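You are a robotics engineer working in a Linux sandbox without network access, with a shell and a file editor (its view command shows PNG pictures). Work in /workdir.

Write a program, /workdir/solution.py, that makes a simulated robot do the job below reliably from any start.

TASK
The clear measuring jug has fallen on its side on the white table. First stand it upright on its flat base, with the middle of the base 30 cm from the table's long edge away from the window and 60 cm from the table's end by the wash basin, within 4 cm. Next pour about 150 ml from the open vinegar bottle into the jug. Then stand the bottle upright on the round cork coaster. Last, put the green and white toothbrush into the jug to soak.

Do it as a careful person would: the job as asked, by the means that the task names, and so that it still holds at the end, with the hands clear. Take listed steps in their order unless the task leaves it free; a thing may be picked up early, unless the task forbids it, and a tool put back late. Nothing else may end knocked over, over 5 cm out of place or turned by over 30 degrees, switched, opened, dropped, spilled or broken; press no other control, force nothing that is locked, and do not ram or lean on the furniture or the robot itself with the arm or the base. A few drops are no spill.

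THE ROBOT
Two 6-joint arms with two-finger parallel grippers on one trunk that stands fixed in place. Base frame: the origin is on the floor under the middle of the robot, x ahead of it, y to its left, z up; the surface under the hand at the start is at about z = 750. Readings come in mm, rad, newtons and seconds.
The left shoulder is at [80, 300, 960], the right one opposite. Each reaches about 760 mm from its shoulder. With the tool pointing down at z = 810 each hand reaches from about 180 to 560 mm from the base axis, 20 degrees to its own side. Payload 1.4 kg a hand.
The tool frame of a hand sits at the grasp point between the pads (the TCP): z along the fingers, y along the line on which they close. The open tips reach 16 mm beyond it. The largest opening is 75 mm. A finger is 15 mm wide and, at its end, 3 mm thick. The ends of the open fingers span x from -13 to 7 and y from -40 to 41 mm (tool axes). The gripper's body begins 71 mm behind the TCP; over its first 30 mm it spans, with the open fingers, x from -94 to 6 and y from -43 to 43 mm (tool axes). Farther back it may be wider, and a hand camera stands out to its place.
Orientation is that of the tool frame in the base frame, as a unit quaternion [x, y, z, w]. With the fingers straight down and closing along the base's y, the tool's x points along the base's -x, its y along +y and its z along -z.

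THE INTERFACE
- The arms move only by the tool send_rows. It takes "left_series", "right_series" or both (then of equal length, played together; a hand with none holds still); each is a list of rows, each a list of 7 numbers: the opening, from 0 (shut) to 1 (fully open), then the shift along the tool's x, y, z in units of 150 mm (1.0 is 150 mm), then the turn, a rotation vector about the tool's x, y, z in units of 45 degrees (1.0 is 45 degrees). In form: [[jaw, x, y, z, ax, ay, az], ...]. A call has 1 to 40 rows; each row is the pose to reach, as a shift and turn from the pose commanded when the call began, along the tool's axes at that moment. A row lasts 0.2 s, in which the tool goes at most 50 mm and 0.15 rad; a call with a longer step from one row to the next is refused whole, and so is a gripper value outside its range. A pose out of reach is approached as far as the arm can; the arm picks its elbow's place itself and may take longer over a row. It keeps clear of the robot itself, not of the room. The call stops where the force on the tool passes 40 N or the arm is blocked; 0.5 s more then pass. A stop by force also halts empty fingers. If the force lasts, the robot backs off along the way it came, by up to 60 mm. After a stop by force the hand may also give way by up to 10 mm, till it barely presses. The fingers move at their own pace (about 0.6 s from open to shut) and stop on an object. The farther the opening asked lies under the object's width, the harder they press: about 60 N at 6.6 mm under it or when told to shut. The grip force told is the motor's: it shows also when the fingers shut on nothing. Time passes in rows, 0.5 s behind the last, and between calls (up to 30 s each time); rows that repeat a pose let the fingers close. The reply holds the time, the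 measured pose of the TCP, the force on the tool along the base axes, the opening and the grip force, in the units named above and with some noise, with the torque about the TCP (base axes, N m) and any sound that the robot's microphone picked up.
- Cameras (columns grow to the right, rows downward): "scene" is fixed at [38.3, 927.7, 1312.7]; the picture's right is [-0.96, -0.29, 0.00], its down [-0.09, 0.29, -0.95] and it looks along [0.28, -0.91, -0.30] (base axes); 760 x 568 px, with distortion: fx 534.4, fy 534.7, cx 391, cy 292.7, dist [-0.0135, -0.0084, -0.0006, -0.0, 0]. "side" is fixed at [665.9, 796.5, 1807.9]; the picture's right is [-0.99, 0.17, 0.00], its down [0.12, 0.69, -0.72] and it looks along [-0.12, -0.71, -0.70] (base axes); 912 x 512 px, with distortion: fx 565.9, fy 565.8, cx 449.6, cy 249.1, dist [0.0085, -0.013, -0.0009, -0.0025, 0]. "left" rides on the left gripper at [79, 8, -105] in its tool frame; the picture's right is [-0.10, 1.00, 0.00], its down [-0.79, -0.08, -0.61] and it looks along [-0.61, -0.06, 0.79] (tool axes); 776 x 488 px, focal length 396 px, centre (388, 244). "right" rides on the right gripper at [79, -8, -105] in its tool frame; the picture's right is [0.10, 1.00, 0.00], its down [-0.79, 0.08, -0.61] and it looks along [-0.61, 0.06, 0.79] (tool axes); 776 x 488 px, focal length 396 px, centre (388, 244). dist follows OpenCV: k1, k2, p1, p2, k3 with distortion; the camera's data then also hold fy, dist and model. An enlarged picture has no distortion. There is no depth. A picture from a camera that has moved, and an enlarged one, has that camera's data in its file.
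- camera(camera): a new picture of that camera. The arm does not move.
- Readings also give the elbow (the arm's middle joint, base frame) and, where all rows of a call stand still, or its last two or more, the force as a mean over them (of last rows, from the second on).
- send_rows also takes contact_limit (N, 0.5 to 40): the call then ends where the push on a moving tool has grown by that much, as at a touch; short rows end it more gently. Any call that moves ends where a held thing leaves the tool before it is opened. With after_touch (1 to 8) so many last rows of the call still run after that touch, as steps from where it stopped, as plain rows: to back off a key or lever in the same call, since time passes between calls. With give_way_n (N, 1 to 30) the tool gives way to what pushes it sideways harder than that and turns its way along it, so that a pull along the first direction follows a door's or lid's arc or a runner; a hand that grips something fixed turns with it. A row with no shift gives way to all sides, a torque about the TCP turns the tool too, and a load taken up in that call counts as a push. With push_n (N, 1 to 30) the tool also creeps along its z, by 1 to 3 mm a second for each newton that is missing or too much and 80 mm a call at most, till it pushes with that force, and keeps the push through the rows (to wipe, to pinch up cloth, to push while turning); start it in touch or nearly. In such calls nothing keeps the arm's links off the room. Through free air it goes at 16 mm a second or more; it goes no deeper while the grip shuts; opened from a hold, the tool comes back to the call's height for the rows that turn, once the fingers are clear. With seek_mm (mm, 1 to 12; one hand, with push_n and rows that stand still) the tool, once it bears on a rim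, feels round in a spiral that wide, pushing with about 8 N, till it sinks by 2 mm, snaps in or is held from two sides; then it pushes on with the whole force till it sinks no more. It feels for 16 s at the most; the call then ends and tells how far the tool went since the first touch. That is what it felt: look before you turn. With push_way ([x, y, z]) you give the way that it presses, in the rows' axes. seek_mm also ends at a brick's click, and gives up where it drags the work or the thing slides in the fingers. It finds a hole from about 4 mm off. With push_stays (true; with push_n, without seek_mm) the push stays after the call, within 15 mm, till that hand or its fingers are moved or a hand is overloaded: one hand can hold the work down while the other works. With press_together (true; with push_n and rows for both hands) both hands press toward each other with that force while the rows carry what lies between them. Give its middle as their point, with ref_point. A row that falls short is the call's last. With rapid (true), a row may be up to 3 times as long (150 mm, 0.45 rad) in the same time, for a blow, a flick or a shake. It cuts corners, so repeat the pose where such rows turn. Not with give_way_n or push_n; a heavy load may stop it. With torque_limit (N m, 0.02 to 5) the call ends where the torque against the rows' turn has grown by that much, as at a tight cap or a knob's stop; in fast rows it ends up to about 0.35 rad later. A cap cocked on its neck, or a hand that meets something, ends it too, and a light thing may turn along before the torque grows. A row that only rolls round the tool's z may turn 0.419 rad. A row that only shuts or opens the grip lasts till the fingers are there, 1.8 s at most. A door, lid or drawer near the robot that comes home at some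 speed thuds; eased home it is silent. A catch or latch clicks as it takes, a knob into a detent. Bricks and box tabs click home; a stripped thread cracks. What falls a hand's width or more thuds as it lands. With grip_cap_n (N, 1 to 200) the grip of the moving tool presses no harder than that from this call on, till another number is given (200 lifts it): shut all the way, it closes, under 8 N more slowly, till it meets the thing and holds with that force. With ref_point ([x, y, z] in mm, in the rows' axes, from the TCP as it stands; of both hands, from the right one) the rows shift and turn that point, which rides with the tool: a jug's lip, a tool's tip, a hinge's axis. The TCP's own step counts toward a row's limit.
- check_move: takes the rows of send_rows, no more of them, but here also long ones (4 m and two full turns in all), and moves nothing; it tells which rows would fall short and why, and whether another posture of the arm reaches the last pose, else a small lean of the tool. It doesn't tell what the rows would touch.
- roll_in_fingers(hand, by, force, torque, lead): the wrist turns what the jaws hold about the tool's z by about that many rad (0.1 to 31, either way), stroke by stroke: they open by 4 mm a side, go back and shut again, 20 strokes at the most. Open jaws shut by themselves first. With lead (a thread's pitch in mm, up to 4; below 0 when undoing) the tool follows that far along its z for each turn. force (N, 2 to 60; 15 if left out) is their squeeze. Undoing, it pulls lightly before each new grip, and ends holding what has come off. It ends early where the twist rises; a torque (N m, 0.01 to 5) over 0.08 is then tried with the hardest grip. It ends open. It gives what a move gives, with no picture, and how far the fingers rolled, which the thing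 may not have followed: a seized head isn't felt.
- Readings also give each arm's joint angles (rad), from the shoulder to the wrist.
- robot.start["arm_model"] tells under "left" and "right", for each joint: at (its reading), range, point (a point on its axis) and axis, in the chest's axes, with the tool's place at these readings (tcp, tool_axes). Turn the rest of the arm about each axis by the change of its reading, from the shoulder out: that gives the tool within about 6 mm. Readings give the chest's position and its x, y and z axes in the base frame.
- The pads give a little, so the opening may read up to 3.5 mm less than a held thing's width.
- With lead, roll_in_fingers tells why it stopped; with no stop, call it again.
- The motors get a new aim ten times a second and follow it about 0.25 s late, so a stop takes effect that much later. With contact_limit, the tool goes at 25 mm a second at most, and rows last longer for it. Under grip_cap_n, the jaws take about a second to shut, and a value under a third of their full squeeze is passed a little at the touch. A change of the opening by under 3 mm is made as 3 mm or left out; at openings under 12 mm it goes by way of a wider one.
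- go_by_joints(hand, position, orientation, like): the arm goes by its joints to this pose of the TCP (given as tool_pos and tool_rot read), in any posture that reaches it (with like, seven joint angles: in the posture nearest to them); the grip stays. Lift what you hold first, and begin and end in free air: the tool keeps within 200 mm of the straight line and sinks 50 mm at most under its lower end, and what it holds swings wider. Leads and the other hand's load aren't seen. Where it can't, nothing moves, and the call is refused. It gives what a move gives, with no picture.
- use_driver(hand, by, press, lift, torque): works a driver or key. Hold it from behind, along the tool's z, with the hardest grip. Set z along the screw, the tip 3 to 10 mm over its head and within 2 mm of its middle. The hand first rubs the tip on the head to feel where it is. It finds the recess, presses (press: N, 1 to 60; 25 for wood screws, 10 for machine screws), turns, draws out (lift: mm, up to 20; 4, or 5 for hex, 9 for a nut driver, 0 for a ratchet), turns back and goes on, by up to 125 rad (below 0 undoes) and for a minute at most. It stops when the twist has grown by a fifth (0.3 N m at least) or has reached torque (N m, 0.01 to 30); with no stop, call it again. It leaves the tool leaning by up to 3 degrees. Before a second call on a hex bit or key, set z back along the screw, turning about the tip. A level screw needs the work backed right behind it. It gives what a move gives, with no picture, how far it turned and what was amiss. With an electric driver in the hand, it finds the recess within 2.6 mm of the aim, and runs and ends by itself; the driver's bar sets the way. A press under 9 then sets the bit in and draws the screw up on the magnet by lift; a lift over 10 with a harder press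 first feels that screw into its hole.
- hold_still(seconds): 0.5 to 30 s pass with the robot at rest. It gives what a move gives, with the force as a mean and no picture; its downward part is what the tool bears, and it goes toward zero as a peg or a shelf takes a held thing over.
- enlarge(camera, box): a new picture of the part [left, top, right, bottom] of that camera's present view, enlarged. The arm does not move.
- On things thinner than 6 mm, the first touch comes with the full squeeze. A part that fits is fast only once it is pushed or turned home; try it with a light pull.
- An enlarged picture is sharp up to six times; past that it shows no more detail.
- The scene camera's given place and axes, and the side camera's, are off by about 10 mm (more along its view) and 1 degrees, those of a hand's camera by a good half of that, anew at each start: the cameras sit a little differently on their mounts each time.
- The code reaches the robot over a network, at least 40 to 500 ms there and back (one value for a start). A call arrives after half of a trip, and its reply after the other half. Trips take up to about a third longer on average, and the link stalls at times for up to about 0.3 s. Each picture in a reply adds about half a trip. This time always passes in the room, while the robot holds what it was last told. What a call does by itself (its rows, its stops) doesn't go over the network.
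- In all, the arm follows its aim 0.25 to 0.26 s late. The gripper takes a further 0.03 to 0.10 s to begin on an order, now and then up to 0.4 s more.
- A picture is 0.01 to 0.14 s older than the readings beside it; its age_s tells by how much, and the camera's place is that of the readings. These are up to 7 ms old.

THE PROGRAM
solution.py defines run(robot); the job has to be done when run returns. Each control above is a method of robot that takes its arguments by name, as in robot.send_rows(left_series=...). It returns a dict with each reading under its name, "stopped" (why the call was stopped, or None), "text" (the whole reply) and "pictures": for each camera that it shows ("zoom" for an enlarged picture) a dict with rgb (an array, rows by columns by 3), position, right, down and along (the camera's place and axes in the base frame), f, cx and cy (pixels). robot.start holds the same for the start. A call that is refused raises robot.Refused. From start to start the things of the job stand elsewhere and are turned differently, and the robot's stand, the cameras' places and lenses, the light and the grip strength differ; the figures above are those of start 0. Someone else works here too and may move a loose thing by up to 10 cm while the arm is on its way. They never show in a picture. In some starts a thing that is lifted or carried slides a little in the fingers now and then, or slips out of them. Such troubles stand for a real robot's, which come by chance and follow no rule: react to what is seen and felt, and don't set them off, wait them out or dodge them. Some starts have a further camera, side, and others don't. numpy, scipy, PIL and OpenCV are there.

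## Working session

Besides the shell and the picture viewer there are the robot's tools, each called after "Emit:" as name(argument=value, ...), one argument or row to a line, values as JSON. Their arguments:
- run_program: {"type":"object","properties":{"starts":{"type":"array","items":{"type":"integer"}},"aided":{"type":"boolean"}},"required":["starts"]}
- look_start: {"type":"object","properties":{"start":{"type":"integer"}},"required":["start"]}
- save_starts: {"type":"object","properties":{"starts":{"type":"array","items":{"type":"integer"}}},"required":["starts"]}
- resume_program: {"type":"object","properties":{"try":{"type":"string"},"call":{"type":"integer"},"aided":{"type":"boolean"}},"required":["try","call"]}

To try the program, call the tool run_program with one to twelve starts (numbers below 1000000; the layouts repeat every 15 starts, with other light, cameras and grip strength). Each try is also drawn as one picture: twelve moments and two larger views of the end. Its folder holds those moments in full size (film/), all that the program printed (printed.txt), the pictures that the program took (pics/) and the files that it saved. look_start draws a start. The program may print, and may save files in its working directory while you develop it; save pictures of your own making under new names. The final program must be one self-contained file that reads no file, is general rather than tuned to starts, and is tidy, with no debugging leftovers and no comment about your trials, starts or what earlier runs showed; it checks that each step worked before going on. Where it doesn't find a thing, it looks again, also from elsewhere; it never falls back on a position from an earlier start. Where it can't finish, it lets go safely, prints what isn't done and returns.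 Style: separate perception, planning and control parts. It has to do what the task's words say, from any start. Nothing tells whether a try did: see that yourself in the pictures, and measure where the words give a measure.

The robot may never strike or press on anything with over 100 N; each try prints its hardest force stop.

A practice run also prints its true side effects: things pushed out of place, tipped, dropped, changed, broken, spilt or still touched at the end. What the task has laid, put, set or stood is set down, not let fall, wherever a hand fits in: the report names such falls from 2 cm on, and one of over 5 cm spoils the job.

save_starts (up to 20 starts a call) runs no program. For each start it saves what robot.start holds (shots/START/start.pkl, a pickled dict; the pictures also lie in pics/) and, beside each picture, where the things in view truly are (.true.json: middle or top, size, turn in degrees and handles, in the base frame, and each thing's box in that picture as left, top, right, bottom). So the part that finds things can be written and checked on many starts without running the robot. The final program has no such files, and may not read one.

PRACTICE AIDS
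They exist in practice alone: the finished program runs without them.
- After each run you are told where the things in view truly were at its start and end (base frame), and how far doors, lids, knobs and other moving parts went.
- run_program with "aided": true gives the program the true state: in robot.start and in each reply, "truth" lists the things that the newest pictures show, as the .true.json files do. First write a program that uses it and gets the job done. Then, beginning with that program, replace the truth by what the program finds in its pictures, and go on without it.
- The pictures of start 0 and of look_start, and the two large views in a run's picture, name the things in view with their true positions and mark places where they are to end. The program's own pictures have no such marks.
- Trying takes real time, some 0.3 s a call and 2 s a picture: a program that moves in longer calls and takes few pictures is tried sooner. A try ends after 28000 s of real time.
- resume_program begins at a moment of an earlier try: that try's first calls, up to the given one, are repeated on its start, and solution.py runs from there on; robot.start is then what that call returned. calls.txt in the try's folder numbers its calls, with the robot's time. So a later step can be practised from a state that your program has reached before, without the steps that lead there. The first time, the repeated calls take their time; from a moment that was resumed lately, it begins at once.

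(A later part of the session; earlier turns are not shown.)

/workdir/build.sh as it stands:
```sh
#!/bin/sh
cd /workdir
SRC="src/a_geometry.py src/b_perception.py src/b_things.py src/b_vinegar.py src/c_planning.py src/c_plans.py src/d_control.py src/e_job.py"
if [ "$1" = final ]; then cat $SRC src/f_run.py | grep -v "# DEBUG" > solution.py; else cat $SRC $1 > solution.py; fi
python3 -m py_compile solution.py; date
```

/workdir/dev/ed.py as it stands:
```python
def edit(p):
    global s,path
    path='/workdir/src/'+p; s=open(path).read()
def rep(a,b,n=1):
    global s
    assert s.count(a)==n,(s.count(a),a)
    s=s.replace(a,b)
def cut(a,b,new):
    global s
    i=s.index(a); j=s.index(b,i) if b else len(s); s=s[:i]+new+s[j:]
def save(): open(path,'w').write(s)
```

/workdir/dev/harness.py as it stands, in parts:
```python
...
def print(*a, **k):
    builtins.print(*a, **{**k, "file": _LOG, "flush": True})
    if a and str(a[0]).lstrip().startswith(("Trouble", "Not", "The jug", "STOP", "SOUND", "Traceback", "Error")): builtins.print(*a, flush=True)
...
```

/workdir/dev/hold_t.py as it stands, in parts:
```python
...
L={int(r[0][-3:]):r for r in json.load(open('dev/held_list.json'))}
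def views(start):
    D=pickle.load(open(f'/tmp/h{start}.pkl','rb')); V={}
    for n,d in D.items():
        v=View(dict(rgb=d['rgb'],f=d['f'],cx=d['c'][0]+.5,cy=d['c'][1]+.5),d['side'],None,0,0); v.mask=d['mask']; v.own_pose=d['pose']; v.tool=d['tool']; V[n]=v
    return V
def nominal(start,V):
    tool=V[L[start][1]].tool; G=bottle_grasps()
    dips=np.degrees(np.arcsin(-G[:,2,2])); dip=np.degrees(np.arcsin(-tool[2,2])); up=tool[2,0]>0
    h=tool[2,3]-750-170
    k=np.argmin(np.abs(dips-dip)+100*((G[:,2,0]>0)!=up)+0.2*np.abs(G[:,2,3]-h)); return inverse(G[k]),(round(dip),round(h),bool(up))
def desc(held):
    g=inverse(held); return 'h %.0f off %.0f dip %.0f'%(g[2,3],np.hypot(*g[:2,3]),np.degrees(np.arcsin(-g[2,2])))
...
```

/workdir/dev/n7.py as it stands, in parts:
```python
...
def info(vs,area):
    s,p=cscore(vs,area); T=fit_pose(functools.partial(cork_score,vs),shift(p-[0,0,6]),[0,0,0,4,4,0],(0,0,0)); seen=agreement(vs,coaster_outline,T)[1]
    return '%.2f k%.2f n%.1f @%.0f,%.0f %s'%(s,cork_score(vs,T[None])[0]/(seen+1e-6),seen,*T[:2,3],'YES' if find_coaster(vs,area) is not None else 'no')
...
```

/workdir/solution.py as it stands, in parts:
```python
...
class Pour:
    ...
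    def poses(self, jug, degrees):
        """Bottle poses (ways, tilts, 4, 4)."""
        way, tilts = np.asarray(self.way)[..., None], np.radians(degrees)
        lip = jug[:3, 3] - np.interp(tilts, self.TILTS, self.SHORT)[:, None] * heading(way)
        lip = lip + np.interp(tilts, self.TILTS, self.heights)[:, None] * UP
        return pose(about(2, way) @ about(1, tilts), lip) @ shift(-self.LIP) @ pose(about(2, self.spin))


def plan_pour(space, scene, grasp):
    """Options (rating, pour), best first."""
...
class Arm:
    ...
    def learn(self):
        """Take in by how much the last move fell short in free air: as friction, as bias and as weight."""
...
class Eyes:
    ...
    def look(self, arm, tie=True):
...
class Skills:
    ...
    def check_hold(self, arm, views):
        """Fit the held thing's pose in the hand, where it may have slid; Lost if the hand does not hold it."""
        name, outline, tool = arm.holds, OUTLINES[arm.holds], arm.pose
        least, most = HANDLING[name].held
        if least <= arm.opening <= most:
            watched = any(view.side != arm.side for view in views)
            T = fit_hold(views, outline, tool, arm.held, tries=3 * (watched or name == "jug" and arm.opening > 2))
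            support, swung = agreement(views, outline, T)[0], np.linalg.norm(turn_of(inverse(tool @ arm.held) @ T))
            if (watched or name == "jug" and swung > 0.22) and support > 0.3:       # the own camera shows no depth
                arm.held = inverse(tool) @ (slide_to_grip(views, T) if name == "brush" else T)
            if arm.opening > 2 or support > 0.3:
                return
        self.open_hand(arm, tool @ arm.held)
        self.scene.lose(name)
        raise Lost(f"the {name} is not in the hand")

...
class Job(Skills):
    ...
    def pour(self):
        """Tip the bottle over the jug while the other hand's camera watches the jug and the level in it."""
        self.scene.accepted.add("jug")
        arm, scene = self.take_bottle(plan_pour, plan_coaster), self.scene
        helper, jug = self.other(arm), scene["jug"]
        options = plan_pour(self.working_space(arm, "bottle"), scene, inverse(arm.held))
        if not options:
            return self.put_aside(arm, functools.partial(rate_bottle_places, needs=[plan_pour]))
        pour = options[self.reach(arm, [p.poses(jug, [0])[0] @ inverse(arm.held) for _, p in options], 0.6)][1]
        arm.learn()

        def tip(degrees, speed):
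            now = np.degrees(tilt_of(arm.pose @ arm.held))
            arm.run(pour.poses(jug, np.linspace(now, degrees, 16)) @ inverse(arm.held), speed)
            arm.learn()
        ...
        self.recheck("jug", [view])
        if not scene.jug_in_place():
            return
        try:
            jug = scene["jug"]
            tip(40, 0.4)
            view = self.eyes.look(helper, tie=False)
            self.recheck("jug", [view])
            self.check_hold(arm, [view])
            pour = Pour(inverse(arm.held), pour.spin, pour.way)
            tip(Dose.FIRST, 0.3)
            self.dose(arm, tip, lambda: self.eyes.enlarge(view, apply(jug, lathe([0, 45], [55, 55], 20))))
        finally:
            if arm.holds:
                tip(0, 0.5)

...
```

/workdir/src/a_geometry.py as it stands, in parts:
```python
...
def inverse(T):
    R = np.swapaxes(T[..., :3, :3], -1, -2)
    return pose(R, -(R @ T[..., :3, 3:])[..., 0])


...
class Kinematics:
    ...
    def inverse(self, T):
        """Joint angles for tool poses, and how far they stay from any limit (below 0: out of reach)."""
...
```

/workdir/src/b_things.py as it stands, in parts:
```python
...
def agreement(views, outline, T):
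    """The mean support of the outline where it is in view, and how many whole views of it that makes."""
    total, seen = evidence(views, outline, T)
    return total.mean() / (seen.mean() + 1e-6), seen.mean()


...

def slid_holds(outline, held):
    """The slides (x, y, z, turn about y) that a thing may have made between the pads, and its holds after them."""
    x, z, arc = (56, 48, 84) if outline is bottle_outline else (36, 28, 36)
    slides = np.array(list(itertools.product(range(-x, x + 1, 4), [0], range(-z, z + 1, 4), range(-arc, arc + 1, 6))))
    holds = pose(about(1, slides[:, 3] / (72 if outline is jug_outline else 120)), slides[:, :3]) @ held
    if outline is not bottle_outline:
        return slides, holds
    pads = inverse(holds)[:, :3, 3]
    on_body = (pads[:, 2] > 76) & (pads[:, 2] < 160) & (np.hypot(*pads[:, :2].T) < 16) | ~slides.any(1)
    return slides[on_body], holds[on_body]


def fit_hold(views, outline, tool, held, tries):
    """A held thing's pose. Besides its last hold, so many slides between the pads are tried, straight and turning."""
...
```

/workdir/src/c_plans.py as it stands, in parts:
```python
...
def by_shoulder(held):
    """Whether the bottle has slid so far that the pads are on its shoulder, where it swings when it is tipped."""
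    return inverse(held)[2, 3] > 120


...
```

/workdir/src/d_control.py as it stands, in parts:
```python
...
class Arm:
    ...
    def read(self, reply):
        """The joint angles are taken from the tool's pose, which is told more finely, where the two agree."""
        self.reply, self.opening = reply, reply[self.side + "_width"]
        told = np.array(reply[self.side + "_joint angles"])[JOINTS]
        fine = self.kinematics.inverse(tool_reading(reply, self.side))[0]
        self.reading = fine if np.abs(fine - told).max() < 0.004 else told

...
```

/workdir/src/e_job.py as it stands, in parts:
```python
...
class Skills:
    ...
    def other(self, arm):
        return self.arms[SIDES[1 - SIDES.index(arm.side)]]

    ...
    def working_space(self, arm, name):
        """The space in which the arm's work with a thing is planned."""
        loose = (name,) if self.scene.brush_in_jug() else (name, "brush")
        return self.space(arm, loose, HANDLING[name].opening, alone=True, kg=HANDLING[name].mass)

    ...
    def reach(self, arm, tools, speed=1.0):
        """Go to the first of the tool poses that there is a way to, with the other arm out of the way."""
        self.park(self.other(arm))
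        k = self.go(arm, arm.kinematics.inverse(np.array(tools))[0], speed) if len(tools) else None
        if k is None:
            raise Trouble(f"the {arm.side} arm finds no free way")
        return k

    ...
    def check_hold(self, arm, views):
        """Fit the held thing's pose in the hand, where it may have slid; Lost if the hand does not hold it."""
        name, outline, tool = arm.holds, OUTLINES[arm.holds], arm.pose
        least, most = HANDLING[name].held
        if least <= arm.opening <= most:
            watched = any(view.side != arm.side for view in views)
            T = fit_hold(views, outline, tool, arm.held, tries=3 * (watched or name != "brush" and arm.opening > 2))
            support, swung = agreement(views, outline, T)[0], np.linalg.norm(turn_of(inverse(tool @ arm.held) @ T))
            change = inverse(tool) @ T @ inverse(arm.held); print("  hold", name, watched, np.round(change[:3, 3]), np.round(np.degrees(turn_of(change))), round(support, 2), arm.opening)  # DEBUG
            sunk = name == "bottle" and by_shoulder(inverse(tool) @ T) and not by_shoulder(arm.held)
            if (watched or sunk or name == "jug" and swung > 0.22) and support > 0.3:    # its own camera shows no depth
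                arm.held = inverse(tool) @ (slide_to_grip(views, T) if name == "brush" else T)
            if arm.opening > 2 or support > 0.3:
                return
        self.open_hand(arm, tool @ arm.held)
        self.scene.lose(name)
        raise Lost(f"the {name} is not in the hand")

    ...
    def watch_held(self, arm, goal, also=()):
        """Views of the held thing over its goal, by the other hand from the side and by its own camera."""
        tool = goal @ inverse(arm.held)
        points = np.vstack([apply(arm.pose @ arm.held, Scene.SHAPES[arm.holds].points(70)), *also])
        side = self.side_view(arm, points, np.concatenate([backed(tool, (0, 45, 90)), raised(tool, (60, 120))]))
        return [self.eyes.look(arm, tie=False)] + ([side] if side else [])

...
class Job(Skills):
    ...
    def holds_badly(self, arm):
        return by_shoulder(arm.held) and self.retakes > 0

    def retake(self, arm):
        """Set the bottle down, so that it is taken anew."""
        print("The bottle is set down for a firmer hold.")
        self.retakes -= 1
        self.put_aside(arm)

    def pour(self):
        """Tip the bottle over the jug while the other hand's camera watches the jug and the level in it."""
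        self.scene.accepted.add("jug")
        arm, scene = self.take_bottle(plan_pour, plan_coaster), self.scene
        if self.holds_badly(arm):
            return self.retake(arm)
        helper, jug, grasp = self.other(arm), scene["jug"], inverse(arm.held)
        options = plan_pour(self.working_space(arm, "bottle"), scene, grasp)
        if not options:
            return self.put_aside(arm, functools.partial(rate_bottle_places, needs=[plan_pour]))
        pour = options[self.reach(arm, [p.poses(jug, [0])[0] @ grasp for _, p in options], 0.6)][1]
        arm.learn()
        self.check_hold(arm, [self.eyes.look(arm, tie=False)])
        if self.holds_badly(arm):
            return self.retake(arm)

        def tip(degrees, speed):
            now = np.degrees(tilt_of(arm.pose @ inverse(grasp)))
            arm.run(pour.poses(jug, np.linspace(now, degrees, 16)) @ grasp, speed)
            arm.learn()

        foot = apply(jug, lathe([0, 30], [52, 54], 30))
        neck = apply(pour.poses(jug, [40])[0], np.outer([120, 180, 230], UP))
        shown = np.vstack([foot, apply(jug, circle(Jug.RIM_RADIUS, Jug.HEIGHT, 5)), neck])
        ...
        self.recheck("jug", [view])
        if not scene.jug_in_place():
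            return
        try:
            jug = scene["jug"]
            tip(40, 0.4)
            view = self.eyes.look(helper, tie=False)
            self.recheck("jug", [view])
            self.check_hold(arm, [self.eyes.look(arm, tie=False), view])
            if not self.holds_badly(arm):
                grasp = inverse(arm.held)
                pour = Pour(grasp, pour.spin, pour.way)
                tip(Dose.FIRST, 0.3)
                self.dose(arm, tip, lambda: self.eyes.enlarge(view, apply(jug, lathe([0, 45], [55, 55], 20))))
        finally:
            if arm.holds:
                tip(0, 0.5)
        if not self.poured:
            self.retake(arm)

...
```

```bash
cd /workdir; export OMP_NUM_THREADS=1 OPENBLAS_NUM_THREADS=1; cat > dev/all_t.py <<'E'
exec(open('/workdir/dev/hold_t.py').read().split("if __name__")[0])
for start in list(L)[int(sys.argv[1])::2]:
    V=views(start); run,lift,w,s,after=L[start]; held,info=nominal(start,V); line=''
    for names in ([lift],[after],[after,s]):
        vs=[V[n] for n in names]; tool=vs[0].tool
        T=fit_hold(vs,bottle_outline,tool,held,3); line+=' | '+desc(inverse(tool)@T)+' s %.2f'%agreement(vs,bottle_outline,T)[0]
    print(start,'up' if info[2] else '  ',desc(held),line)
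E
python3 - <<'E'
exec(open('/workdir/dev/ed.py').read()); edit('b_things.py')
rep('''    pads = inverse(holds)[:, :3, 3]
    on_body = (pads[:, 2] > 76) & (pads[:, 2] < 160) & (np.hypot(*pads[:, :2].T) < 16) | ~slides.any(1)
    return slides[on_body], holds[on_body]
''','''    pads, fingers_down = inverse(holds)[:, :3, 3], holds[:, 2, 2] < 0
    on_body = (pads[:, 2] > 76) & (pads[:, 2] < 160) & (np.hypot(*pads[:, :2].T) < 16)
    possible = on_body & fingers_down | ~slides.any(1)
    return slides[possible], holds[possible]
''')
save()
E
(python3 dev/replay2.py 105 109 125 107 117 119 127 129 & python3 dev/replay2.py 131 144 115 106 116 128 132 134; wait) >/dev/null;  (python3 dev/all_t.py 0 > /tmp/o0 & python3 dev/all_t.py 1 >/tmp/o1; wait); cat /tmp/o0 /tmp/o1
```

```text
105    h 91 off 4 dip 18  | h 135 off 16 dip 0 s 0.23 | h 98 off 5 dip 18 s 0.56 | h 108 off 1 dip 18 s 0.47
109    h 105 off 4 dip 18  | h 99 off 4 dip 18 s 0.70 | h 97 off 5 dip 18 s 0.72 | h 107 off 6 dip 18 s 0.41
125    h 105 off 4 dip 18  | h 127 off 7 dip 18 s 0.71 | h 122 off 6 dip 18 s 0.63 | h 100 off 3 dip 18 s 0.47
107    h 105 off 4 dip 18  | h 119 off 3 dip 18 s 0.80 | h 105 off 3 dip 18 s 0.77 | h 102 off 2 dip 19 s 0.34
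117    h 105 off 4 dip 18  | h 106 off 4 dip 18 s 0.62 | h 104 off 7 dip 18 s 0.69 | h 113 off 7 dip 23 s 0.47
119    h 105 off 4 dip 18  | h 158 off 12 dip 1 s 0.25 | h 158 off 12 dip 1 s 0.19 | h 102 off 1 dip 18 s 0.49
127    h 105 off 4 dip 18  | h 105 off 5 dip 18 s 0.60 | h 124 off 11 dip 18 s 0.43 | h 108 off 10 dip 18 s 0.39
129    h 105 off 4 dip 18  | h 97 off 10 dip 18 s 0.41 | h 128 off 18 dip 57 s 0.49 | h 106 off 5 dip 18 s 0.35
131    h 91 off 4 dip 18  | h 104 off 4 dip 18 s 0.67 | h 84 off 4 dip 18 s 0.75 | h 102 off 3 dip 17 s 0.37
133    h 105 off 4 dip 18  | h 103 off 4 dip 18 s 0.90 | h 104 off 4 dip 18 s 0.87 | h 104 off 7 dip 18 s 0.43
135 up h 90 off 3 dip 34  | h 122 off 5 dip 31 s 0.54 | h 133 off 9 dip 33 s 0.54 | h 126 off 9 dip 33 s 0.52
140    h 105 off 4 dip 18  | h 101 off 8 dip 18 s 0.88 | h 121 off 7 dip 18 s 0.62 | h 101 off 5 dip 18 s 0.44
144    h 105 off 4 dip 18  | h 103 off 13 dip 18 s 0.45 | h 129 off 14 dip 18 s 0.53 | h 102 off 2 dip 18 s 0.35
108 up h 104 off 4 dip 25  | h 109 off 3 dip 25 s 0.66 | h 108 off 2 dip 25 s 0.59 | h 99 off 3 dip 25 s 0.38
115 up h 90 off 3 dip 34  | h 91 off 2 dip 39 s 0.66 | h 98 off 2 dip 39 s 0.69 | h 86 off 1 dip 34 s 0.53
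106    h 105 off 4 dip 18  | h 88 off 16 dip 18 s 0.53 | h 88 off 16 dip 18 s 0.53 | h 98 off 9 dip 18 s 0.41
116    h 105 off 4 dip 18  | h 118 off 9 dip 18 s 0.62 | h 108 off 6 dip 18 s 0.60 | h 106 off 3 dip 18 s 0.40
118    h 105 off 4 dip 18  | h 133 off 4 dip 18 s 0.51 | h 148 off 12 dip 18 s 0.57 | h 136 off 21 dip 34 s 0.35
126 up h 90 off 3 dip 34  | h 95 off 2 dip 40 s 0.66 | h 92 off 1 dip 39 s 0.70 | h 87 off 3 dip 34 s 0.39
128    h 91 off 4 dip 18  | h 86 off 3 dip 18 s 0.85 | h 111 off 19 dip 45 s 0.65 | h 89 off 3 dip 18 s 0.50
130 up h 104 off 3 dip 34  | h 105 off 2 dip 39 s 0.71 | h 111 off 3 dip 41 s 0.72 | h 101 off 1 dip 34 s 0.57
132    h 105 off 4 dip 18  | h 125 off 8 dip 18 s 0.57 | h 103 off 4 dip 18 s 0.61 | h 107 off 4 dip 18 s 0.42
134    h 105 off 4 dip 18  | h 142 off 17 dip -0 s 0.18 | h 144 off 14 dip -1 s 0.18 | h 104 off 4 dip 18 s 0.49
138 up h 90 off 3 dip 34  | h 132 off 9 dip 33 s 0.62 | h 96 off 6 dip 41 s 0.51 | h 132 off 14 dip 61 s 0.45
143    h 105 off 4 dip 18  | h 124 off 17 dip 56 s 0.61 | h 105 off 4 dip 18 s 0.62 | h 102 off 3 dip 18 s 0.34
```

```bash
cd /workdir; cat > /tmp/e3.py <<'E'
exec(open('/workdir/dev/ed.py').read()); edit('b_things.py')
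rep('''def slid_holds(outline, held):''','''def slid_holds(outline, held, far):''')
rep('''(56, 48, 84) if outline is bottle_outline else (36, 28, 36)''','''(56, 48, 84) if far else (36, 28, 36)''')
rep('''slid_holds(outline, held)
''','''slid_holds(outline, held, far=outline is bottle_outline and len(views) > 1)
''')
save()
edit('e_job.py')
rep('''watched or name != "brush" and arm.opening > 2''','''watched or name == "jug" and arm.opening > 2''')
rep('''            sunk = name == "bottle" and by_shoulder(inverse(tool) @ T) and not by_shoulder(arm.held)
            if (watched or sunk or name == "jug" and swung > 0.22) and support > 0.3:    # its own camera shows no depth
''','''            if (watched or name == "jug" and swung > 0.22) and support > 0.3:       # the own camera shows no depth
''')
rep('''        if self.holds_badly(arm):
            return self.retake(arm)
        helper, jug, grasp = self.other(arm), scene["jug"], inverse(arm.held)
        options = plan_pour(self.working_space(arm, "bottle"), scene, grasp)
''','''        helper, jug = self.other(arm), scene["jug"]
        options = plan_pour(self.working_space(arm, "bottle"), scene, inverse(arm.held))
''')
rep('''        pour = options[self.reach(arm, [p.poses(jug, [0])[0] @ grasp for _, p in options], 0.6)][1]
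        arm.learn()
        self.check_hold(arm, [self.eyes.look(arm, tie=False)])
        if self.holds_badly(arm):
            return self.retake(arm)
''','''        grasp = inverse(arm.held)
        pour = options[self.reach(arm, [p.poses(jug, [0])[0] @ grasp for _, p in options], 0.6)][1]
        arm.learn()
        self.check_hold(arm, self.watch_held(arm, arm.pose @ arm.held))
        if self.holds_badly(arm):
            return self.retake(arm)
''')
rep('''self.check_hold(arm, [self.eyes.look(arm, tie=False), view])''','''self.check_hold(arm, [view])''')
save()
E
python3 /tmp/e3.py; diff -r dev/src_bak10 src; ./build.sh final; awk 'length>120' solution.py; python3 -c "import ast;ast.parse(open('solution.py').read())"; python3 -m pyflakes solution.py 2>/dev/null; grep -n "def viewing_postures" -A36 src/*.py
```

```text
diff -r dev/src_bak10/b_things.py src/b_things.py
199a200,221
> def ring_score(views, poses):
>     """For each pose of the bottle, how blue the picture is where the ring on its neck is in view."""
>     score, points = 0.0, apply(poses, circle(Bottle.RING_RADIUS, Bottle.RING_Z, 32))
>     for view in views:
>         pixels = view.project(points)
>         score = score + (lookup(view.colour("blue"), pixels) - 0.2 * lookup(view.mask, pixels)).mean(1)
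>     return score
> 
> 
> def slid_holds(outline, held, far):
>     """The slides (x, y, z, turn about y) that a thing may have made between the pads, and its holds after them."""
>     x, z, arc = (56, 48, 84) if far else (36, 28, 36)
>     slides = np.array(list(itertools.product(range(-x, x + 1, 4), [0], range(-z, z + 1, 4), range(-arc, arc + 1, 6))))
>     holds = pose(about(1, slides[:, 3] / (72 if outline is jug_outline else 120)), slides[:, :3]) @ held
>     if outline is not bottle_outline:
>         return slides, holds
>     pads, fingers_down = inverse(holds)[:, :3, 3], holds[:, 2, 2] < 0
>     on_body = (pads[:, 2] > 76) & (pads[:, 2] < 160) & (np.hypot(*pads[:, :2].T) < 16)
>     possible = on_body & fingers_down | ~slides.any(1)
>     return slides[possible], holds[possible]
> 
> 
203,204c225,228
<         edges = merit(views, outline, poses, blur_mm, detail, clutter=0.1 if blur_mm else 0.25)
<         return edges + (0.5 * label_score(views, poses, blur_mm) if outline is bottle_outline else 0)
---
>         score = merit(views, outline, poses, blur_mm, detail, clutter=0.1 if blur_mm else 0.25)
>         if outline is bottle_outline:
>             score = score + 0.5 * label_score(views, poses, blur_mm) + 0.7 * ring_score(views, poses)
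>         return score
206,207c230,231
<     slides = np.array(list(itertools.product(range(-36, 37, 4), [0], range(-28, 29, 4), range(-36, 37, 6))))
<     poses = tool @ pose(about(1, slides[:, 3] / (72 if outline is jug_outline else 120)), slides[:, :3]) @ held
---
>     slides, holds = slid_holds(outline, held, far=outline is bottle_outline and len(views) > 1)
>     poses = tool @ holds
diff -r dev/src_bak10/c_plans.py src/c_plans.py
33c33
<             "bottle": Handling(MAX_OPENING, (85, 52), 0.0, (58, 70), 0.68, 25.0, 170.0, 0.0),
---
>             "bottle": Handling(MAX_OPENING, (85, 52), 0.0, (54, 70), 0.68, 25.0, 170.0, 0.0),
65a66,70
> 
> 
> def by_shoulder(held):
>     """Whether the bottle has slid so far that the pads are on its shoulder, where it swings when it is tipped."""
>     return inverse(held)[2, 3] > 120
diff -r dev/src_bak10/d_control.py src/d_control.py
12a13,16
> class Missing(Trouble):
>     """A thing has been looked for all over the table, in vain."""
> 
> 
diff -r dev/src_bak10/e_job.py src/e_job.py
165c165
<         raise Trouble(f"the {name} is nowhere to be seen")
---
>         raise Missing(f"the {name} is nowhere to be seen")
259,261c259,265
<         arm.move_to(raised(goal @ inverse(arm.held), [35])[0], within=6.0)
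<         views = self.watch_held(arm, goal, [apply(self.scene[onto], circle(50, 0, 12))] if onto else [])
<         self.check_hold(arm, views)
---
>         for _ in range(3):
>             arm.move_to(raised(goal @ inverse(arm.held), [35])[0], within=6.0)
>             views = self.watch_held(arm, goal, [apply(self.scene[onto], circle(50, 0, 12))] if onto else [])
>             self.check_hold(arm, views)
>             if arm.holds != "bottle" or tilt_of(arm.pose @ arm.held) < 0.22:
>                 break
>             self.park(self.other(arm))
327a332
>         self.retakes = 3                      # how often the bottle may still be set down for a firmer hold
394a400,408
>     def holds_badly(self, arm):
>         return by_shoulder(arm.held) and self.retakes > 0
> 
>     def retake(self, arm):
>         """Set the bottle down, so that it is taken anew."""
>         print("The bottle is set down for a firmer hold.")
>         self.retakes -= 1
>         self.put_aside(arm)
> 
403c417,418
<         pour = options[self.reach(arm, [p.poses(jug, [0])[0] @ inverse(arm.held) for _, p in options], 0.6)][1]
---
>         grasp = inverse(arm.held)
>         pour = options[self.reach(arm, [p.poses(jug, [0])[0] @ grasp for _, p in options], 0.6)][1]
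404a420,422
>         self.check_hold(arm, self.watch_held(arm, arm.pose @ arm.held))
>         if self.holds_badly(arm):
>             return self.retake(arm)
407,408c425,426
<             now = np.degrees(tilt_of(arm.pose @ arm.held))
<             arm.run(pour.poses(jug, np.linspace(now, degrees, 16)) @ inverse(arm.held), speed)
---
>             now = np.degrees(tilt_of(arm.pose @ inverse(grasp)))
>             arm.run(pour.poses(jug, np.linspace(now, degrees, 16)) @ grasp, speed)
414c432
<         view = self.side_view(arm, shown, pour.poses(jug, np.arange(0, 101, 10)) @ inverse(arm.held), 290.0, 100.0)
---
>         view = self.side_view(arm, shown, pour.poses(jug, np.arange(0, 101, 10)) @ grasp, 290.0, 100.0)
426,428c444,448
<             pour = Pour(inverse(arm.held), pour.spin, pour.way)
<             tip(Dose.FIRST, 0.3)
<             self.dose(arm, tip, lambda: self.eyes.enlarge(view, apply(jug, lathe([0, 45], [55, 55], 20))))
---
>             if not self.holds_badly(arm):
>                 grasp = inverse(arm.held)
>                 pour = Pour(grasp, pour.spin, pour.way)
>                 tip(Dose.FIRST, 0.3)
>                 self.dose(arm, tip, lambda: self.eyes.enlarge(view, apply(jug, lathe([0, 45], [55, 55], 20))))
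431a452,453
>         if not self.poured:
>             self.retake(arm)
460c482
<         self.poured = True
---
>         self.poured = scene.vinegar > AMOUNT_ML - 25 or self.retakes < 1
548c570
<                 if troubles[str(trouble)] > 4 or sum(troubles.values()) > 14:
---
>                 if troubles[str(trouble)] > (1 if isinstance(trouble, Missing) else 4) or sum(troubles.values()) > 14:
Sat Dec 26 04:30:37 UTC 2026
src/c_planning.py:208:def viewing_postures(space, mount, now, points, eye, count=10000):
src/c_planning.py-209-    """Free postures, best first, whose camera shows the points from about the eye, or else from farther round them."""
src/c_planning.py-210-    rng, middle = np.random.default_rng(1), points.mean(0)
src/c_planning.py-211-    offset = rng.normal(size=(count, 3)) * np.geomspace(12, 200, count)[:, None]
src/c_planning.py-212-    swing = rng.normal(size=count) * rng.permutation(np.geomspace(0.03, 1.2, count))
src/c_planning.py-213-    eyes = middle + about(2, swing) @ (eye - middle) + offset
src/c_planning.py-214-    aim = np.c_[rng.normal(0, 0.15, count), rng.normal(-0.24, 0.1, count), np.ones(count)]
src/c_planning.py-215-    R = tool_axes(middle - eyes, np.cross(middle - eyes, rng.normal(size=(count, 3))))
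src/c_planning.py-216-    cameras = pose(R @ np.swapaxes(tool_axes(aim, np.cross(aim, [1, 0, 0])), 1, 2), eyes)
src/c_planning.py-217-    q, ok = space.solve(cameras @ inverse(mount))
src/c_planning.py-218-    framed = in_frame(apply(inverse(cameras), points))
src/c_planning.py-219-    cost = np.linalg.norm(offset, axis=1) / 50 + 2.5 * np.abs(swing)
src/c_planning.py-220-    cost += 2 * np.linalg.norm(aim[:, :2] - [0, -0.24], axis=1) + 10 * (1 - framed.mean(1))
src/c_planning.py-221-    cost += 3 * np.maximum(0, np.abs(q[:, 4] - np.pi / 2) - 1.0) + 0.3 * np.linalg.norm(q - now, axis=1)
src/c_planning.py-222-    order, found = np.flatnonzero(ok)[np.argsort(cost[ok])], []
src/c_planning.py-223-    centres, radii = (part[space.other_spheres[1] > 12] for part in space.other_spheres)
src/c_planning.py-224-    for part in np.array_split(order, 1 + len(order) // 300):
src/c_planning.py-225-        if not len(part) or len(found) > 20 and cost[part[0]] > np.sort(cost[found])[20]:
src/c_planning.py-226-            break
src/c_planning.py-227-        part = part[space.clearance(q[part], enough=36.0) > 35]
src/c_planning.py-228-        hidden = (segment_distance(centres, cameras[part, None, :3, 3], points[None]) < radii).any(-1)
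src/c_planning.py-229-        cost[part] += 10 * (framed[part] & hidden).mean(1)
src/c_planning.py-230-        found += list(part)
src/c_planning.py-231-    return q[sorted(found, key=lambda k: cost[k])]
src/c_planning.py-232-
src/c_planning.py-233-
src/c_planning.py-234-def way_up(space, tool, height):
src/c_planning.py-235-    """Poses that raise the tool as far as the arm can, a little aslant where that keeps it clearer of the things."""
src/c_planning.py-236-    ways = np.vstack([[0, 0, 0], circle(0.4, 0, 8)]) + UP
src/c_planning.py-237-    poses = shift(ways[:, None] * np.linspace(0, height, 17)[:, None]) @ tool
src/c_planning.py-238-    q, slack = space.kinematics.inverse(poses)
src/c_planning.py-239-    reached = np.cumprod(slack >= np.minimum(JOINT_SLACK / 2, slack[:, :1]), axis=1) > 0
src/c_planning.py-240-    gaps = space.clearance(q[:, 1:], low=100, enough=25)
src/c_planning.py-241-    gaps = gaps + np.minimum.accumulate(gaps, axis=1)
src/c_planning.py-242-    best = (((gaps + 20) * reached[:, 1:]).mean(1) + 3 * (np.arange(len(ways)) == 0)).argmax()
src/c_planning.py-243-    return poses[best, reached[best]]
src/c_planning.py-244-
```

```bash
cd /workdir; cat build.sh; cp solution.py dev/final_v5.py; cat src/[a-f]_*.py > solution.py; grep -c DEBUG solution.py; tail -20 solution.py
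```

```text
#!/bin/sh
cd /workdir
SRC="src/a_geometry.py src/b_perception.py src/b_things.py src/b_vinegar.py src/c_planning.py src/c_plans.py src/d_control.py src/e_job.py"
if [ "$1" = final ]; then cat $SRC src/f_run.py | grep -v "# DEBUG" > solution.py; else cat $SRC $1 > solution.py; fi
python3 -m py_compile solution.py; date
14
                    if arm.holds:
                        step(arm)
        for arm in self.arms.values():
            with contextlib.suppress(Trouble, self.robot.Refused):
                self.withdraw(arm)
                self.park(arm)
        for _, _, amiss in self.undone():
            print("Not done:", amiss)
        if self.poured and abs(self.scene.vinegar - AMOUNT_ML) > 25:
            print("Not done: the amount of vinegar is off")
        print(f"The jug holds about {self.scene.vinegar:.0f} ml.")


def run(robot):
    job = Job(robot)
    try:
        job.work()
    except Exception as error:      # whatever went wrong, the hands are still to be emptied and taken clear
        print("Stopped early:", repr(error))
    job.finish()
```

Emit:
run_program(
  starts=[138,118],
)

```text
start 138: the program ran to its end; ended at 700 s after 307 calls; force stops 0; side effects: none; picture: runs/049_start138/film.png
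truly, at the start (base frame, mm): measuring jug middle [375.0, -128.0, 798.0], turned -82.0 degrees; white table top [670.0, -90.0, 750.0], turned -90.0 degrees; vinegar bottle middle [310.0, 162.0, 866.0], turned 109.0 degrees; coaster middle [460.0, 278.0, 753.0], turned 171.0 degrees; old toothbrush middle [382.0, -175.0, 758.0], turned 6.0 degrees; spray bottle middle [465.0, -321.0, 885.0], turned -20.0 degrees; lid middle [280.0, 319.0, 759.0], turned -90.0 degrees; dry dropping middle [561.0, 328.0, 752.0], turned -35.0 degrees; bar of soap middle [599.0, -70.0, 765.0], turned -90.0 degrees; blue cold water paddle middle [700.0, 348.0, 950.0], turned to -0.0 degrees (shut 0.0, open 20.0); red hot water paddle middle [704.0, 451.0, 950.0], turned to -0.0 degrees (shut 0.0, open 20.0); drip tray grille middle [732.0, 402.0, 778.0], turned -92.0 degrees; drip tray middle [732.0, 402.0, 768.0], turned -92.0 degrees; dry dropping middle [727.0, 470.0, 1135.0], turned -39.0 degrees
truly, at the end (base frame, mm): measuring jug middle [464.0, 43.0, 822.0], turned -50.0 degrees; white table top [670.0, -90.0, 750.0], turned -90.0 degrees; vinegar bottle middle [459.0, 273.0, 872.0], turned 125.0 degrees; coaster middle [460.0, 278.0, 753.0], turned 170.0 degrees; old toothbrush middle [445.0, 45.0, 835.0], turned 39.0 degrees; spray bottle trigger middle [430.0, -309.0, 975.0], turned to -0.0 degrees (shut 0.0, open 20.0); spray bottle middle [465.0, -321.0, 885.0], turned -20.0 degrees; dry dropping middle [727.0, 470.0, 1135.0], turned -39.0 degrees; lid middle [280.0, 319.0, 759.0], turned -90.0 degrees
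truly, parts that move: blue cold water paddle turns from 0 (shut) to 20 (open) degrees: -0 at the start, -0 to -0 on the way, -0 at the end; red hot water paddle turns from 0 (shut) to 20 (open) degrees: -0 at the start, -0 to -0 on the way, -0 at the end; spray bottle trigger turns from 0 (shut) to 20 (open) degrees: -0 at the start, -0 to -0 on the way, -0 at the end
3.6
  hold bottle True [ 0. -2. -1.] [ 0.  1. -1.] 0.57 63.4
  recheck jug [-1.7 -1.3  0. ] 0.47 1.0
  lead 0.049
  recheck jug [-0.4  0.5  0. ] 0.51 0.98
  lead 0.039
  hold bottle True [-3.  3. -6.] [-2.  0. -2.] 0.4 63.4
  gauge 0.59 2.25
71.0:0/31/3.1s 74.0:0/46/2.9s 77.0:0/51/3.0s 79.0:0/47/2.7s 81.0:0/44/2.8s 83.0:0/43/2.7s 85.0:15/42/2.8s 85.7:46/29/2.6s 87.0:65/29/2.6s 88.2:93/28/2.7s 88.9:123/22/2.5s 89.0:132/12/2.5s 89.2:150/9/2.6s 
  settled 155 load 0.55
  move 1.1 load 0.74
  hold bottle True [ 6. -0.  7.] [2. 1. 4.] 0.51 63.4
  recheck coaster [-3.1 -0.4  0. ] 0.32 1.5
  lead -0.001
  move 1.0 load 0.46
  down [-0.6 -1.3  3.1] 0.4
  found bottle [459. 270. 755.] 2 0.39
  found coaster [459. 275. 750.] 2 0.19
  found brush [ 379. -178.  755.] 2 0.47
  plans brush [0.14, 0.26]
  plans brush [0.46, 1.17]
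  move 1.9 load 0.00
  recheck brush [-2.4 -0.9  0. ] 0.89 1.0
  lead -0.379
  move 2.0 load 0.00
  recheck brush [-1.6 -0.7  0. ] 0.9 1.0
  lead -0.378
  move 1.6 load 0.00
  hold brush False [3. 0. 1.] [ 0. -0. -0.] 0.75 13.7
  move 1.7 load 0.00
  hold brush True [-0. -0. -3.] [ 0.  0. -0.] 0.73 13.7
  move 1.1 load 0.00
  down [ 0.4 -0.5 -0.5] 0.1
  found brush [ 374. -174.  755.] 2 0.56
  plans brush [0.83, 1.3]
  move 0.6 load 0.00
  recheck brush [-2.4  2.4  0. ] 0.82 0.57
  lead -0.166
  move 1.5 load 0.00
  recheck brush [-1.9  0.8  0. ] 0.84 0.57
  lead -0.172
  move 1.8 load 0.00
  STOP stopped in row 9 (right hand): the held thing left the tool; the commanded pose is now the measured one 13
Trouble: the right arm was stopped: stopped in row 9 (right hand): the held thing left the tool; the commanded pose is now the measured one
  found jug [453.  50. 750.] 2 0.34
  found bottle [459. 269. 754.] 3 0.34
  found coaster [460. 273. 750.] 3 0.17
  found brush [ 373. -173.  755.] 3 0.52
  plans brush [0.82, 1.3]
  move 1.1 load 0.00
  recheck brush [-3.5  2.9  0. ] 0.81 0.57
  lead -0.156
  move 0.9 load 0.00
  recheck brush [-1.   0.9  0. ] 0.84 0.57
  lead -0.177
  move 0.5 load 0.00
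  hold brush False [ 2.  0. -1.] [0. 0. 1.] 0.92 13.3
  hold brush True [-2. -1.  1.] [-1.  0.  0.] 0.54 13.3
  recheck jug [ 1.4 -0.3  0. ] 0.43 1.0
  lead 0.0
  move 5.3 1.1 load 0.00
  move 0.8 load 0.00
  found jug [453.  50. 750.] 2 0.27
  found brush [442.  45. 837.] 2 0.19
  found jug [453.  50. 750.] 2 0.27
  found bottle [459. 269. 755.] 3 0.35
  found coaster [459. 273. 750.] 3 0.28
  found brush [445.  39. 837.] 4 0.32
The jug holds about 155 ml.

start 118: the program ran to its end; ended at 636 s after 274 calls; force stops 0; side effects: none; picture: runs/049_start118/film.png
truly, at the start (base frame, mm): measuring jug middle [471.0, -181.0, 798.0], turned -89.0 degrees; white table top [770.0, -140.0, 750.0], turned -90.0 degrees; vinegar bottle middle [345.0, 112.0, 866.0], turned -177.0 degrees; coaster middle [389.0, 331.0, 753.0], turned 74.0 degrees; old toothbrush middle [417.0, -303.0, 758.0], turned -28.0 degrees; lid middle [342.0, 220.0, 759.0], turned -90.0 degrees; spray bottle trigger middle [492.0, -408.0, 975.0], turned to -0.0 degrees (shut 0.0, open 20.0); spray bottle middle [527.0, -420.0, 885.0], turned -20.0 degrees; dry dropping middle [661.0, 278.0, 752.0], turned -35.0 degrees; bar of soap middle [699.0, -120.0, 765.0], turned -90.0 degrees; blue cold water paddle middle [800.0, 298.0, 950.0], turned to -0.0 degrees (shut 0.0, open 20.0); red hot water paddle middle [804.0, 401.0, 950.0], turned to -0.0 degrees (shut 0.0, open 20.0)
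truly, at the end (base frame, mm): measuring jug middle [559.0, -10.0, 822.0], turned -57.0 degrees; white table top [770.0, -140.0, 750.0], turned -90.0 degrees; vinegar bottle middle [392.0, 331.0, 872.0], turned -139.0 degrees; coaster middle [393.0, 332.0, 753.0], turned 74.0 degrees; old toothbrush middle [558.0, 8.0, 838.0], turned -152.0 degrees; spray bottle trigger middle [492.0, -408.0, 975.0], turned to -0.0 degrees (shut 0.0, open 20.0); spray bottle middle [527.0, -420.0, 885.0], turned -20.0 degrees; lid middle [342.0, 220.0, 759.0], turned -90.0 degrees
truly, parts that move: spray bottle trigger turns from 0 (shut) to 20 (open) degrees: -0 at the start, -0 to -0 on the way, -0 at the end; blue cold water paddle turns from 0 (shut) to 20 (open) degrees: -0 at the start, -0 to -0 on the way, -0 at the end; red hot water paddle turns from 0 (shut) to 20 (open) degrees: -0 at the start, -0 to -0 on the way, -0 at the end
] 0.47 0.63
  lead 0.005
  move 3.5 0.6 load 0.00
  recheck jug [ 0.2 -0.1  0. ] 0.42 0.61
  lead -0.0
  move 1.5 load 0.00
  hold jug False [-1.  0.  4.] [ 3. -0.  0.] 0.43 5.6
  move 2.0 load 0.12
  hold jug True [-0.  1.  2.] [ 1. -3.  0.] 0.54 5.2
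  move 9.8 5.6 1.9 load 0.12
  down [ 1.5 -2.6 -1. ] 0.6
  found jug [551. -14. 750.] 2 0.37
  plans bottle [0.94, 0.05]
  move 1.0 load 0.00
  recheck bottle [-0.1 -2.3  0.7] 0.56 0.75
  lead -0.05
  move 0.6 load 0.00
  recheck bottle [ 0.4 -2.5 -0.4] 0.66 0.66
  lead -0.036
  move 2.3 0.7 load 0.00
  hold bottle False [-1. -1. -1.] [0. 0. 1.] 0.89 63.8
  hold bottle True [-0. -1. -2.] [ 0. -0.  1.] 0.63 63.8
  recheck jug [0.6 1.8 0. ] 0.55 0.99
  lead -0.132
  recheck jug [0.9 0.4 0. ] 0.56 0.97
  lead -0.112
  hold bottle True [ 5.  2. -6.] [-1. -2.  1.] 0.5 63.0
  gauge 0.63 2.5
71.0:0/29/3.3s 74.0:0/43/3.1s 77.0:0/47/3.2s 79.0:0/44/2.8s 81.0:0/41/2.9s 83.0:0/41/2.8s 85.0:15/41/2.8s 85.8:34/29/2.6s 87.0:55/28/2.7s 88.3:88/26/2.9s 89.2:112/23/2.6s 89.5:126/15/2.7s 89.8:138/10/2.7s 
  settled 148 load 0.71
  move 1.0 load 0.58
  hold bottle True [ 4. -2.  2.] [ 0. -0. -0.] 0.62 62.3
  recheck coaster [ 1.3 -0.5  0. ] 0.48 1.0
  lead -0.11
  move 1.1 load 0.57
  down [4.6 0.7 2.7] 1.0
  found bottle [404. 320. 756.] 2 0.48
  found coaster [404. 321. 750.] 2 0.19
  found brush [ 408. -314.  755.] 2 0.56
  plans brush [-1.0, 0.27]
  plans brush [-1.0, 1.13]
  move 1.4 load 0.00
  recheck brush [-2.7  0.5  0. ] 0.92 1.0
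  lead -0.381
  move 0.7 load 0.00
  recheck brush [-2.1  1.2  0. ] 0.92 1.0
  lead -0.389
  move 1.0 load 0.00
  hold brush False [ 2. -0.  2.] [-0.  0. -0.] 0.76 13.8
  move 1.9 load 0.00
  hold brush True [ 1. -0. -4.] [ 0. -0.  0.] 0.64 13.8
  move 1.4 load 0.00
  down [-0.5  0.6 -0. ] 0.1
  found brush [ 409. -313.  755.] 2 0.55
  plans brush [-1.0, 1.3]
  move 0.5 load 0.00
  recheck brush [-1.3  2.4  0. ] 0.86 0.53
  lead -0.137
  move 1.4 load 0.00
  recheck brush [0.5 0.1 0. ] 0.89 0.53
  lead -0.106
  move 0.9 load 0.00
  hold brush False [-1.  0.  2.] [-0. -0.  0.] 0.95 13.3
  hold brush True [-0. -0.  2.] [-0. -0.  1.] 0.63 13.3
  recheck jug [-2.2 -2.1  0. ] 0.44 1.0
  lead -0.081
  move 5.5 3.9 1.9 load 0.00
  move 2.2 load 0.00
  found jug [551. -15. 750.] 2 0.33
  found brush [560.  -7. 837.] 2 0.31
  found jug [551. -15. 750.] 2 0.33
  found bottle [404. 320. 755.] 3 0.47
  found coaster [405. 321. 750.] 3 0.27
  found brush [560.  -8. 837.] 3 0.32
The jug holds about 148 ml.
```

```bash
cd /workdir; grep -n "bottle" runs/049_start138/printed.txt | head -12; for r in 049_start138 049_start118; do ls runs/$r/pics | grep png | grep -B5 -m1 zoom | tr '\n' ' '; echo; done; python3 - <<'E'
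import os,cv2,numpy as np
t=[]
for r in ('049_start138','049_start118'):
    n=[p for p in sorted(os.listdir(f'runs/{r}/pics')) if p.endswith('.png')]; z=[i for i,p in enumerate(n) if 'zoom' in p][0]
    t.append(np.hstack([cv2.resize(cv2.convertScaleAbs(cv2.imread(f'runs/{r}/pics/{p}'),alpha=1.3),(480,302)) for p in n[z-4:z]]))
cv2.imwrite('view/a.png',np.vstack(t))
E
./build.sh final; cmp solution.py dev/final_v5.py && echo same; free -m
```

```text
2:  found bottle [310. 157. 750.] 15 0.57
19:  plans bottle [0.89, 0.25]
21:  recheck bottle [ 0.9  0.9 -4.2] 0.76 0.73
24:  recheck bottle [ 0.1  1.2 -1. ] 0.75 0.74
27:  hold bottle False [ 1. -0. -1.] [0. 0. 1.] 0.81 63.6
28:  hold bottle True [ 0. -2. -1.] [ 0.  1. -1.] 0.57 63.4
33:  hold bottle True [-3.  3. -6.] [-2.  0. -2.] 0.4 63.4
38:  hold bottle True [ 6. -0.  7.] [2. 1. 4.] 0.51 63.4
43:  found bottle [459. 270. 755.] 2 0.39
72:  found bottle [459. 269. 754.] 3 0.34
92:  found bottle [459. 269. 755.] 3 0.35
131_left.png 137_right.png 139_left.png 144_right.png 147_right.png 150_zoom.png 
137_left.png 142_right.png 145_left.png 149_right.png 153_right.png 155_zoom.png 
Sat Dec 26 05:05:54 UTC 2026
same
               total        used        free      shared  buff/cache   available
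Mem:            3984         379        3146          13         690        3605
Swap:              0           0           0
```

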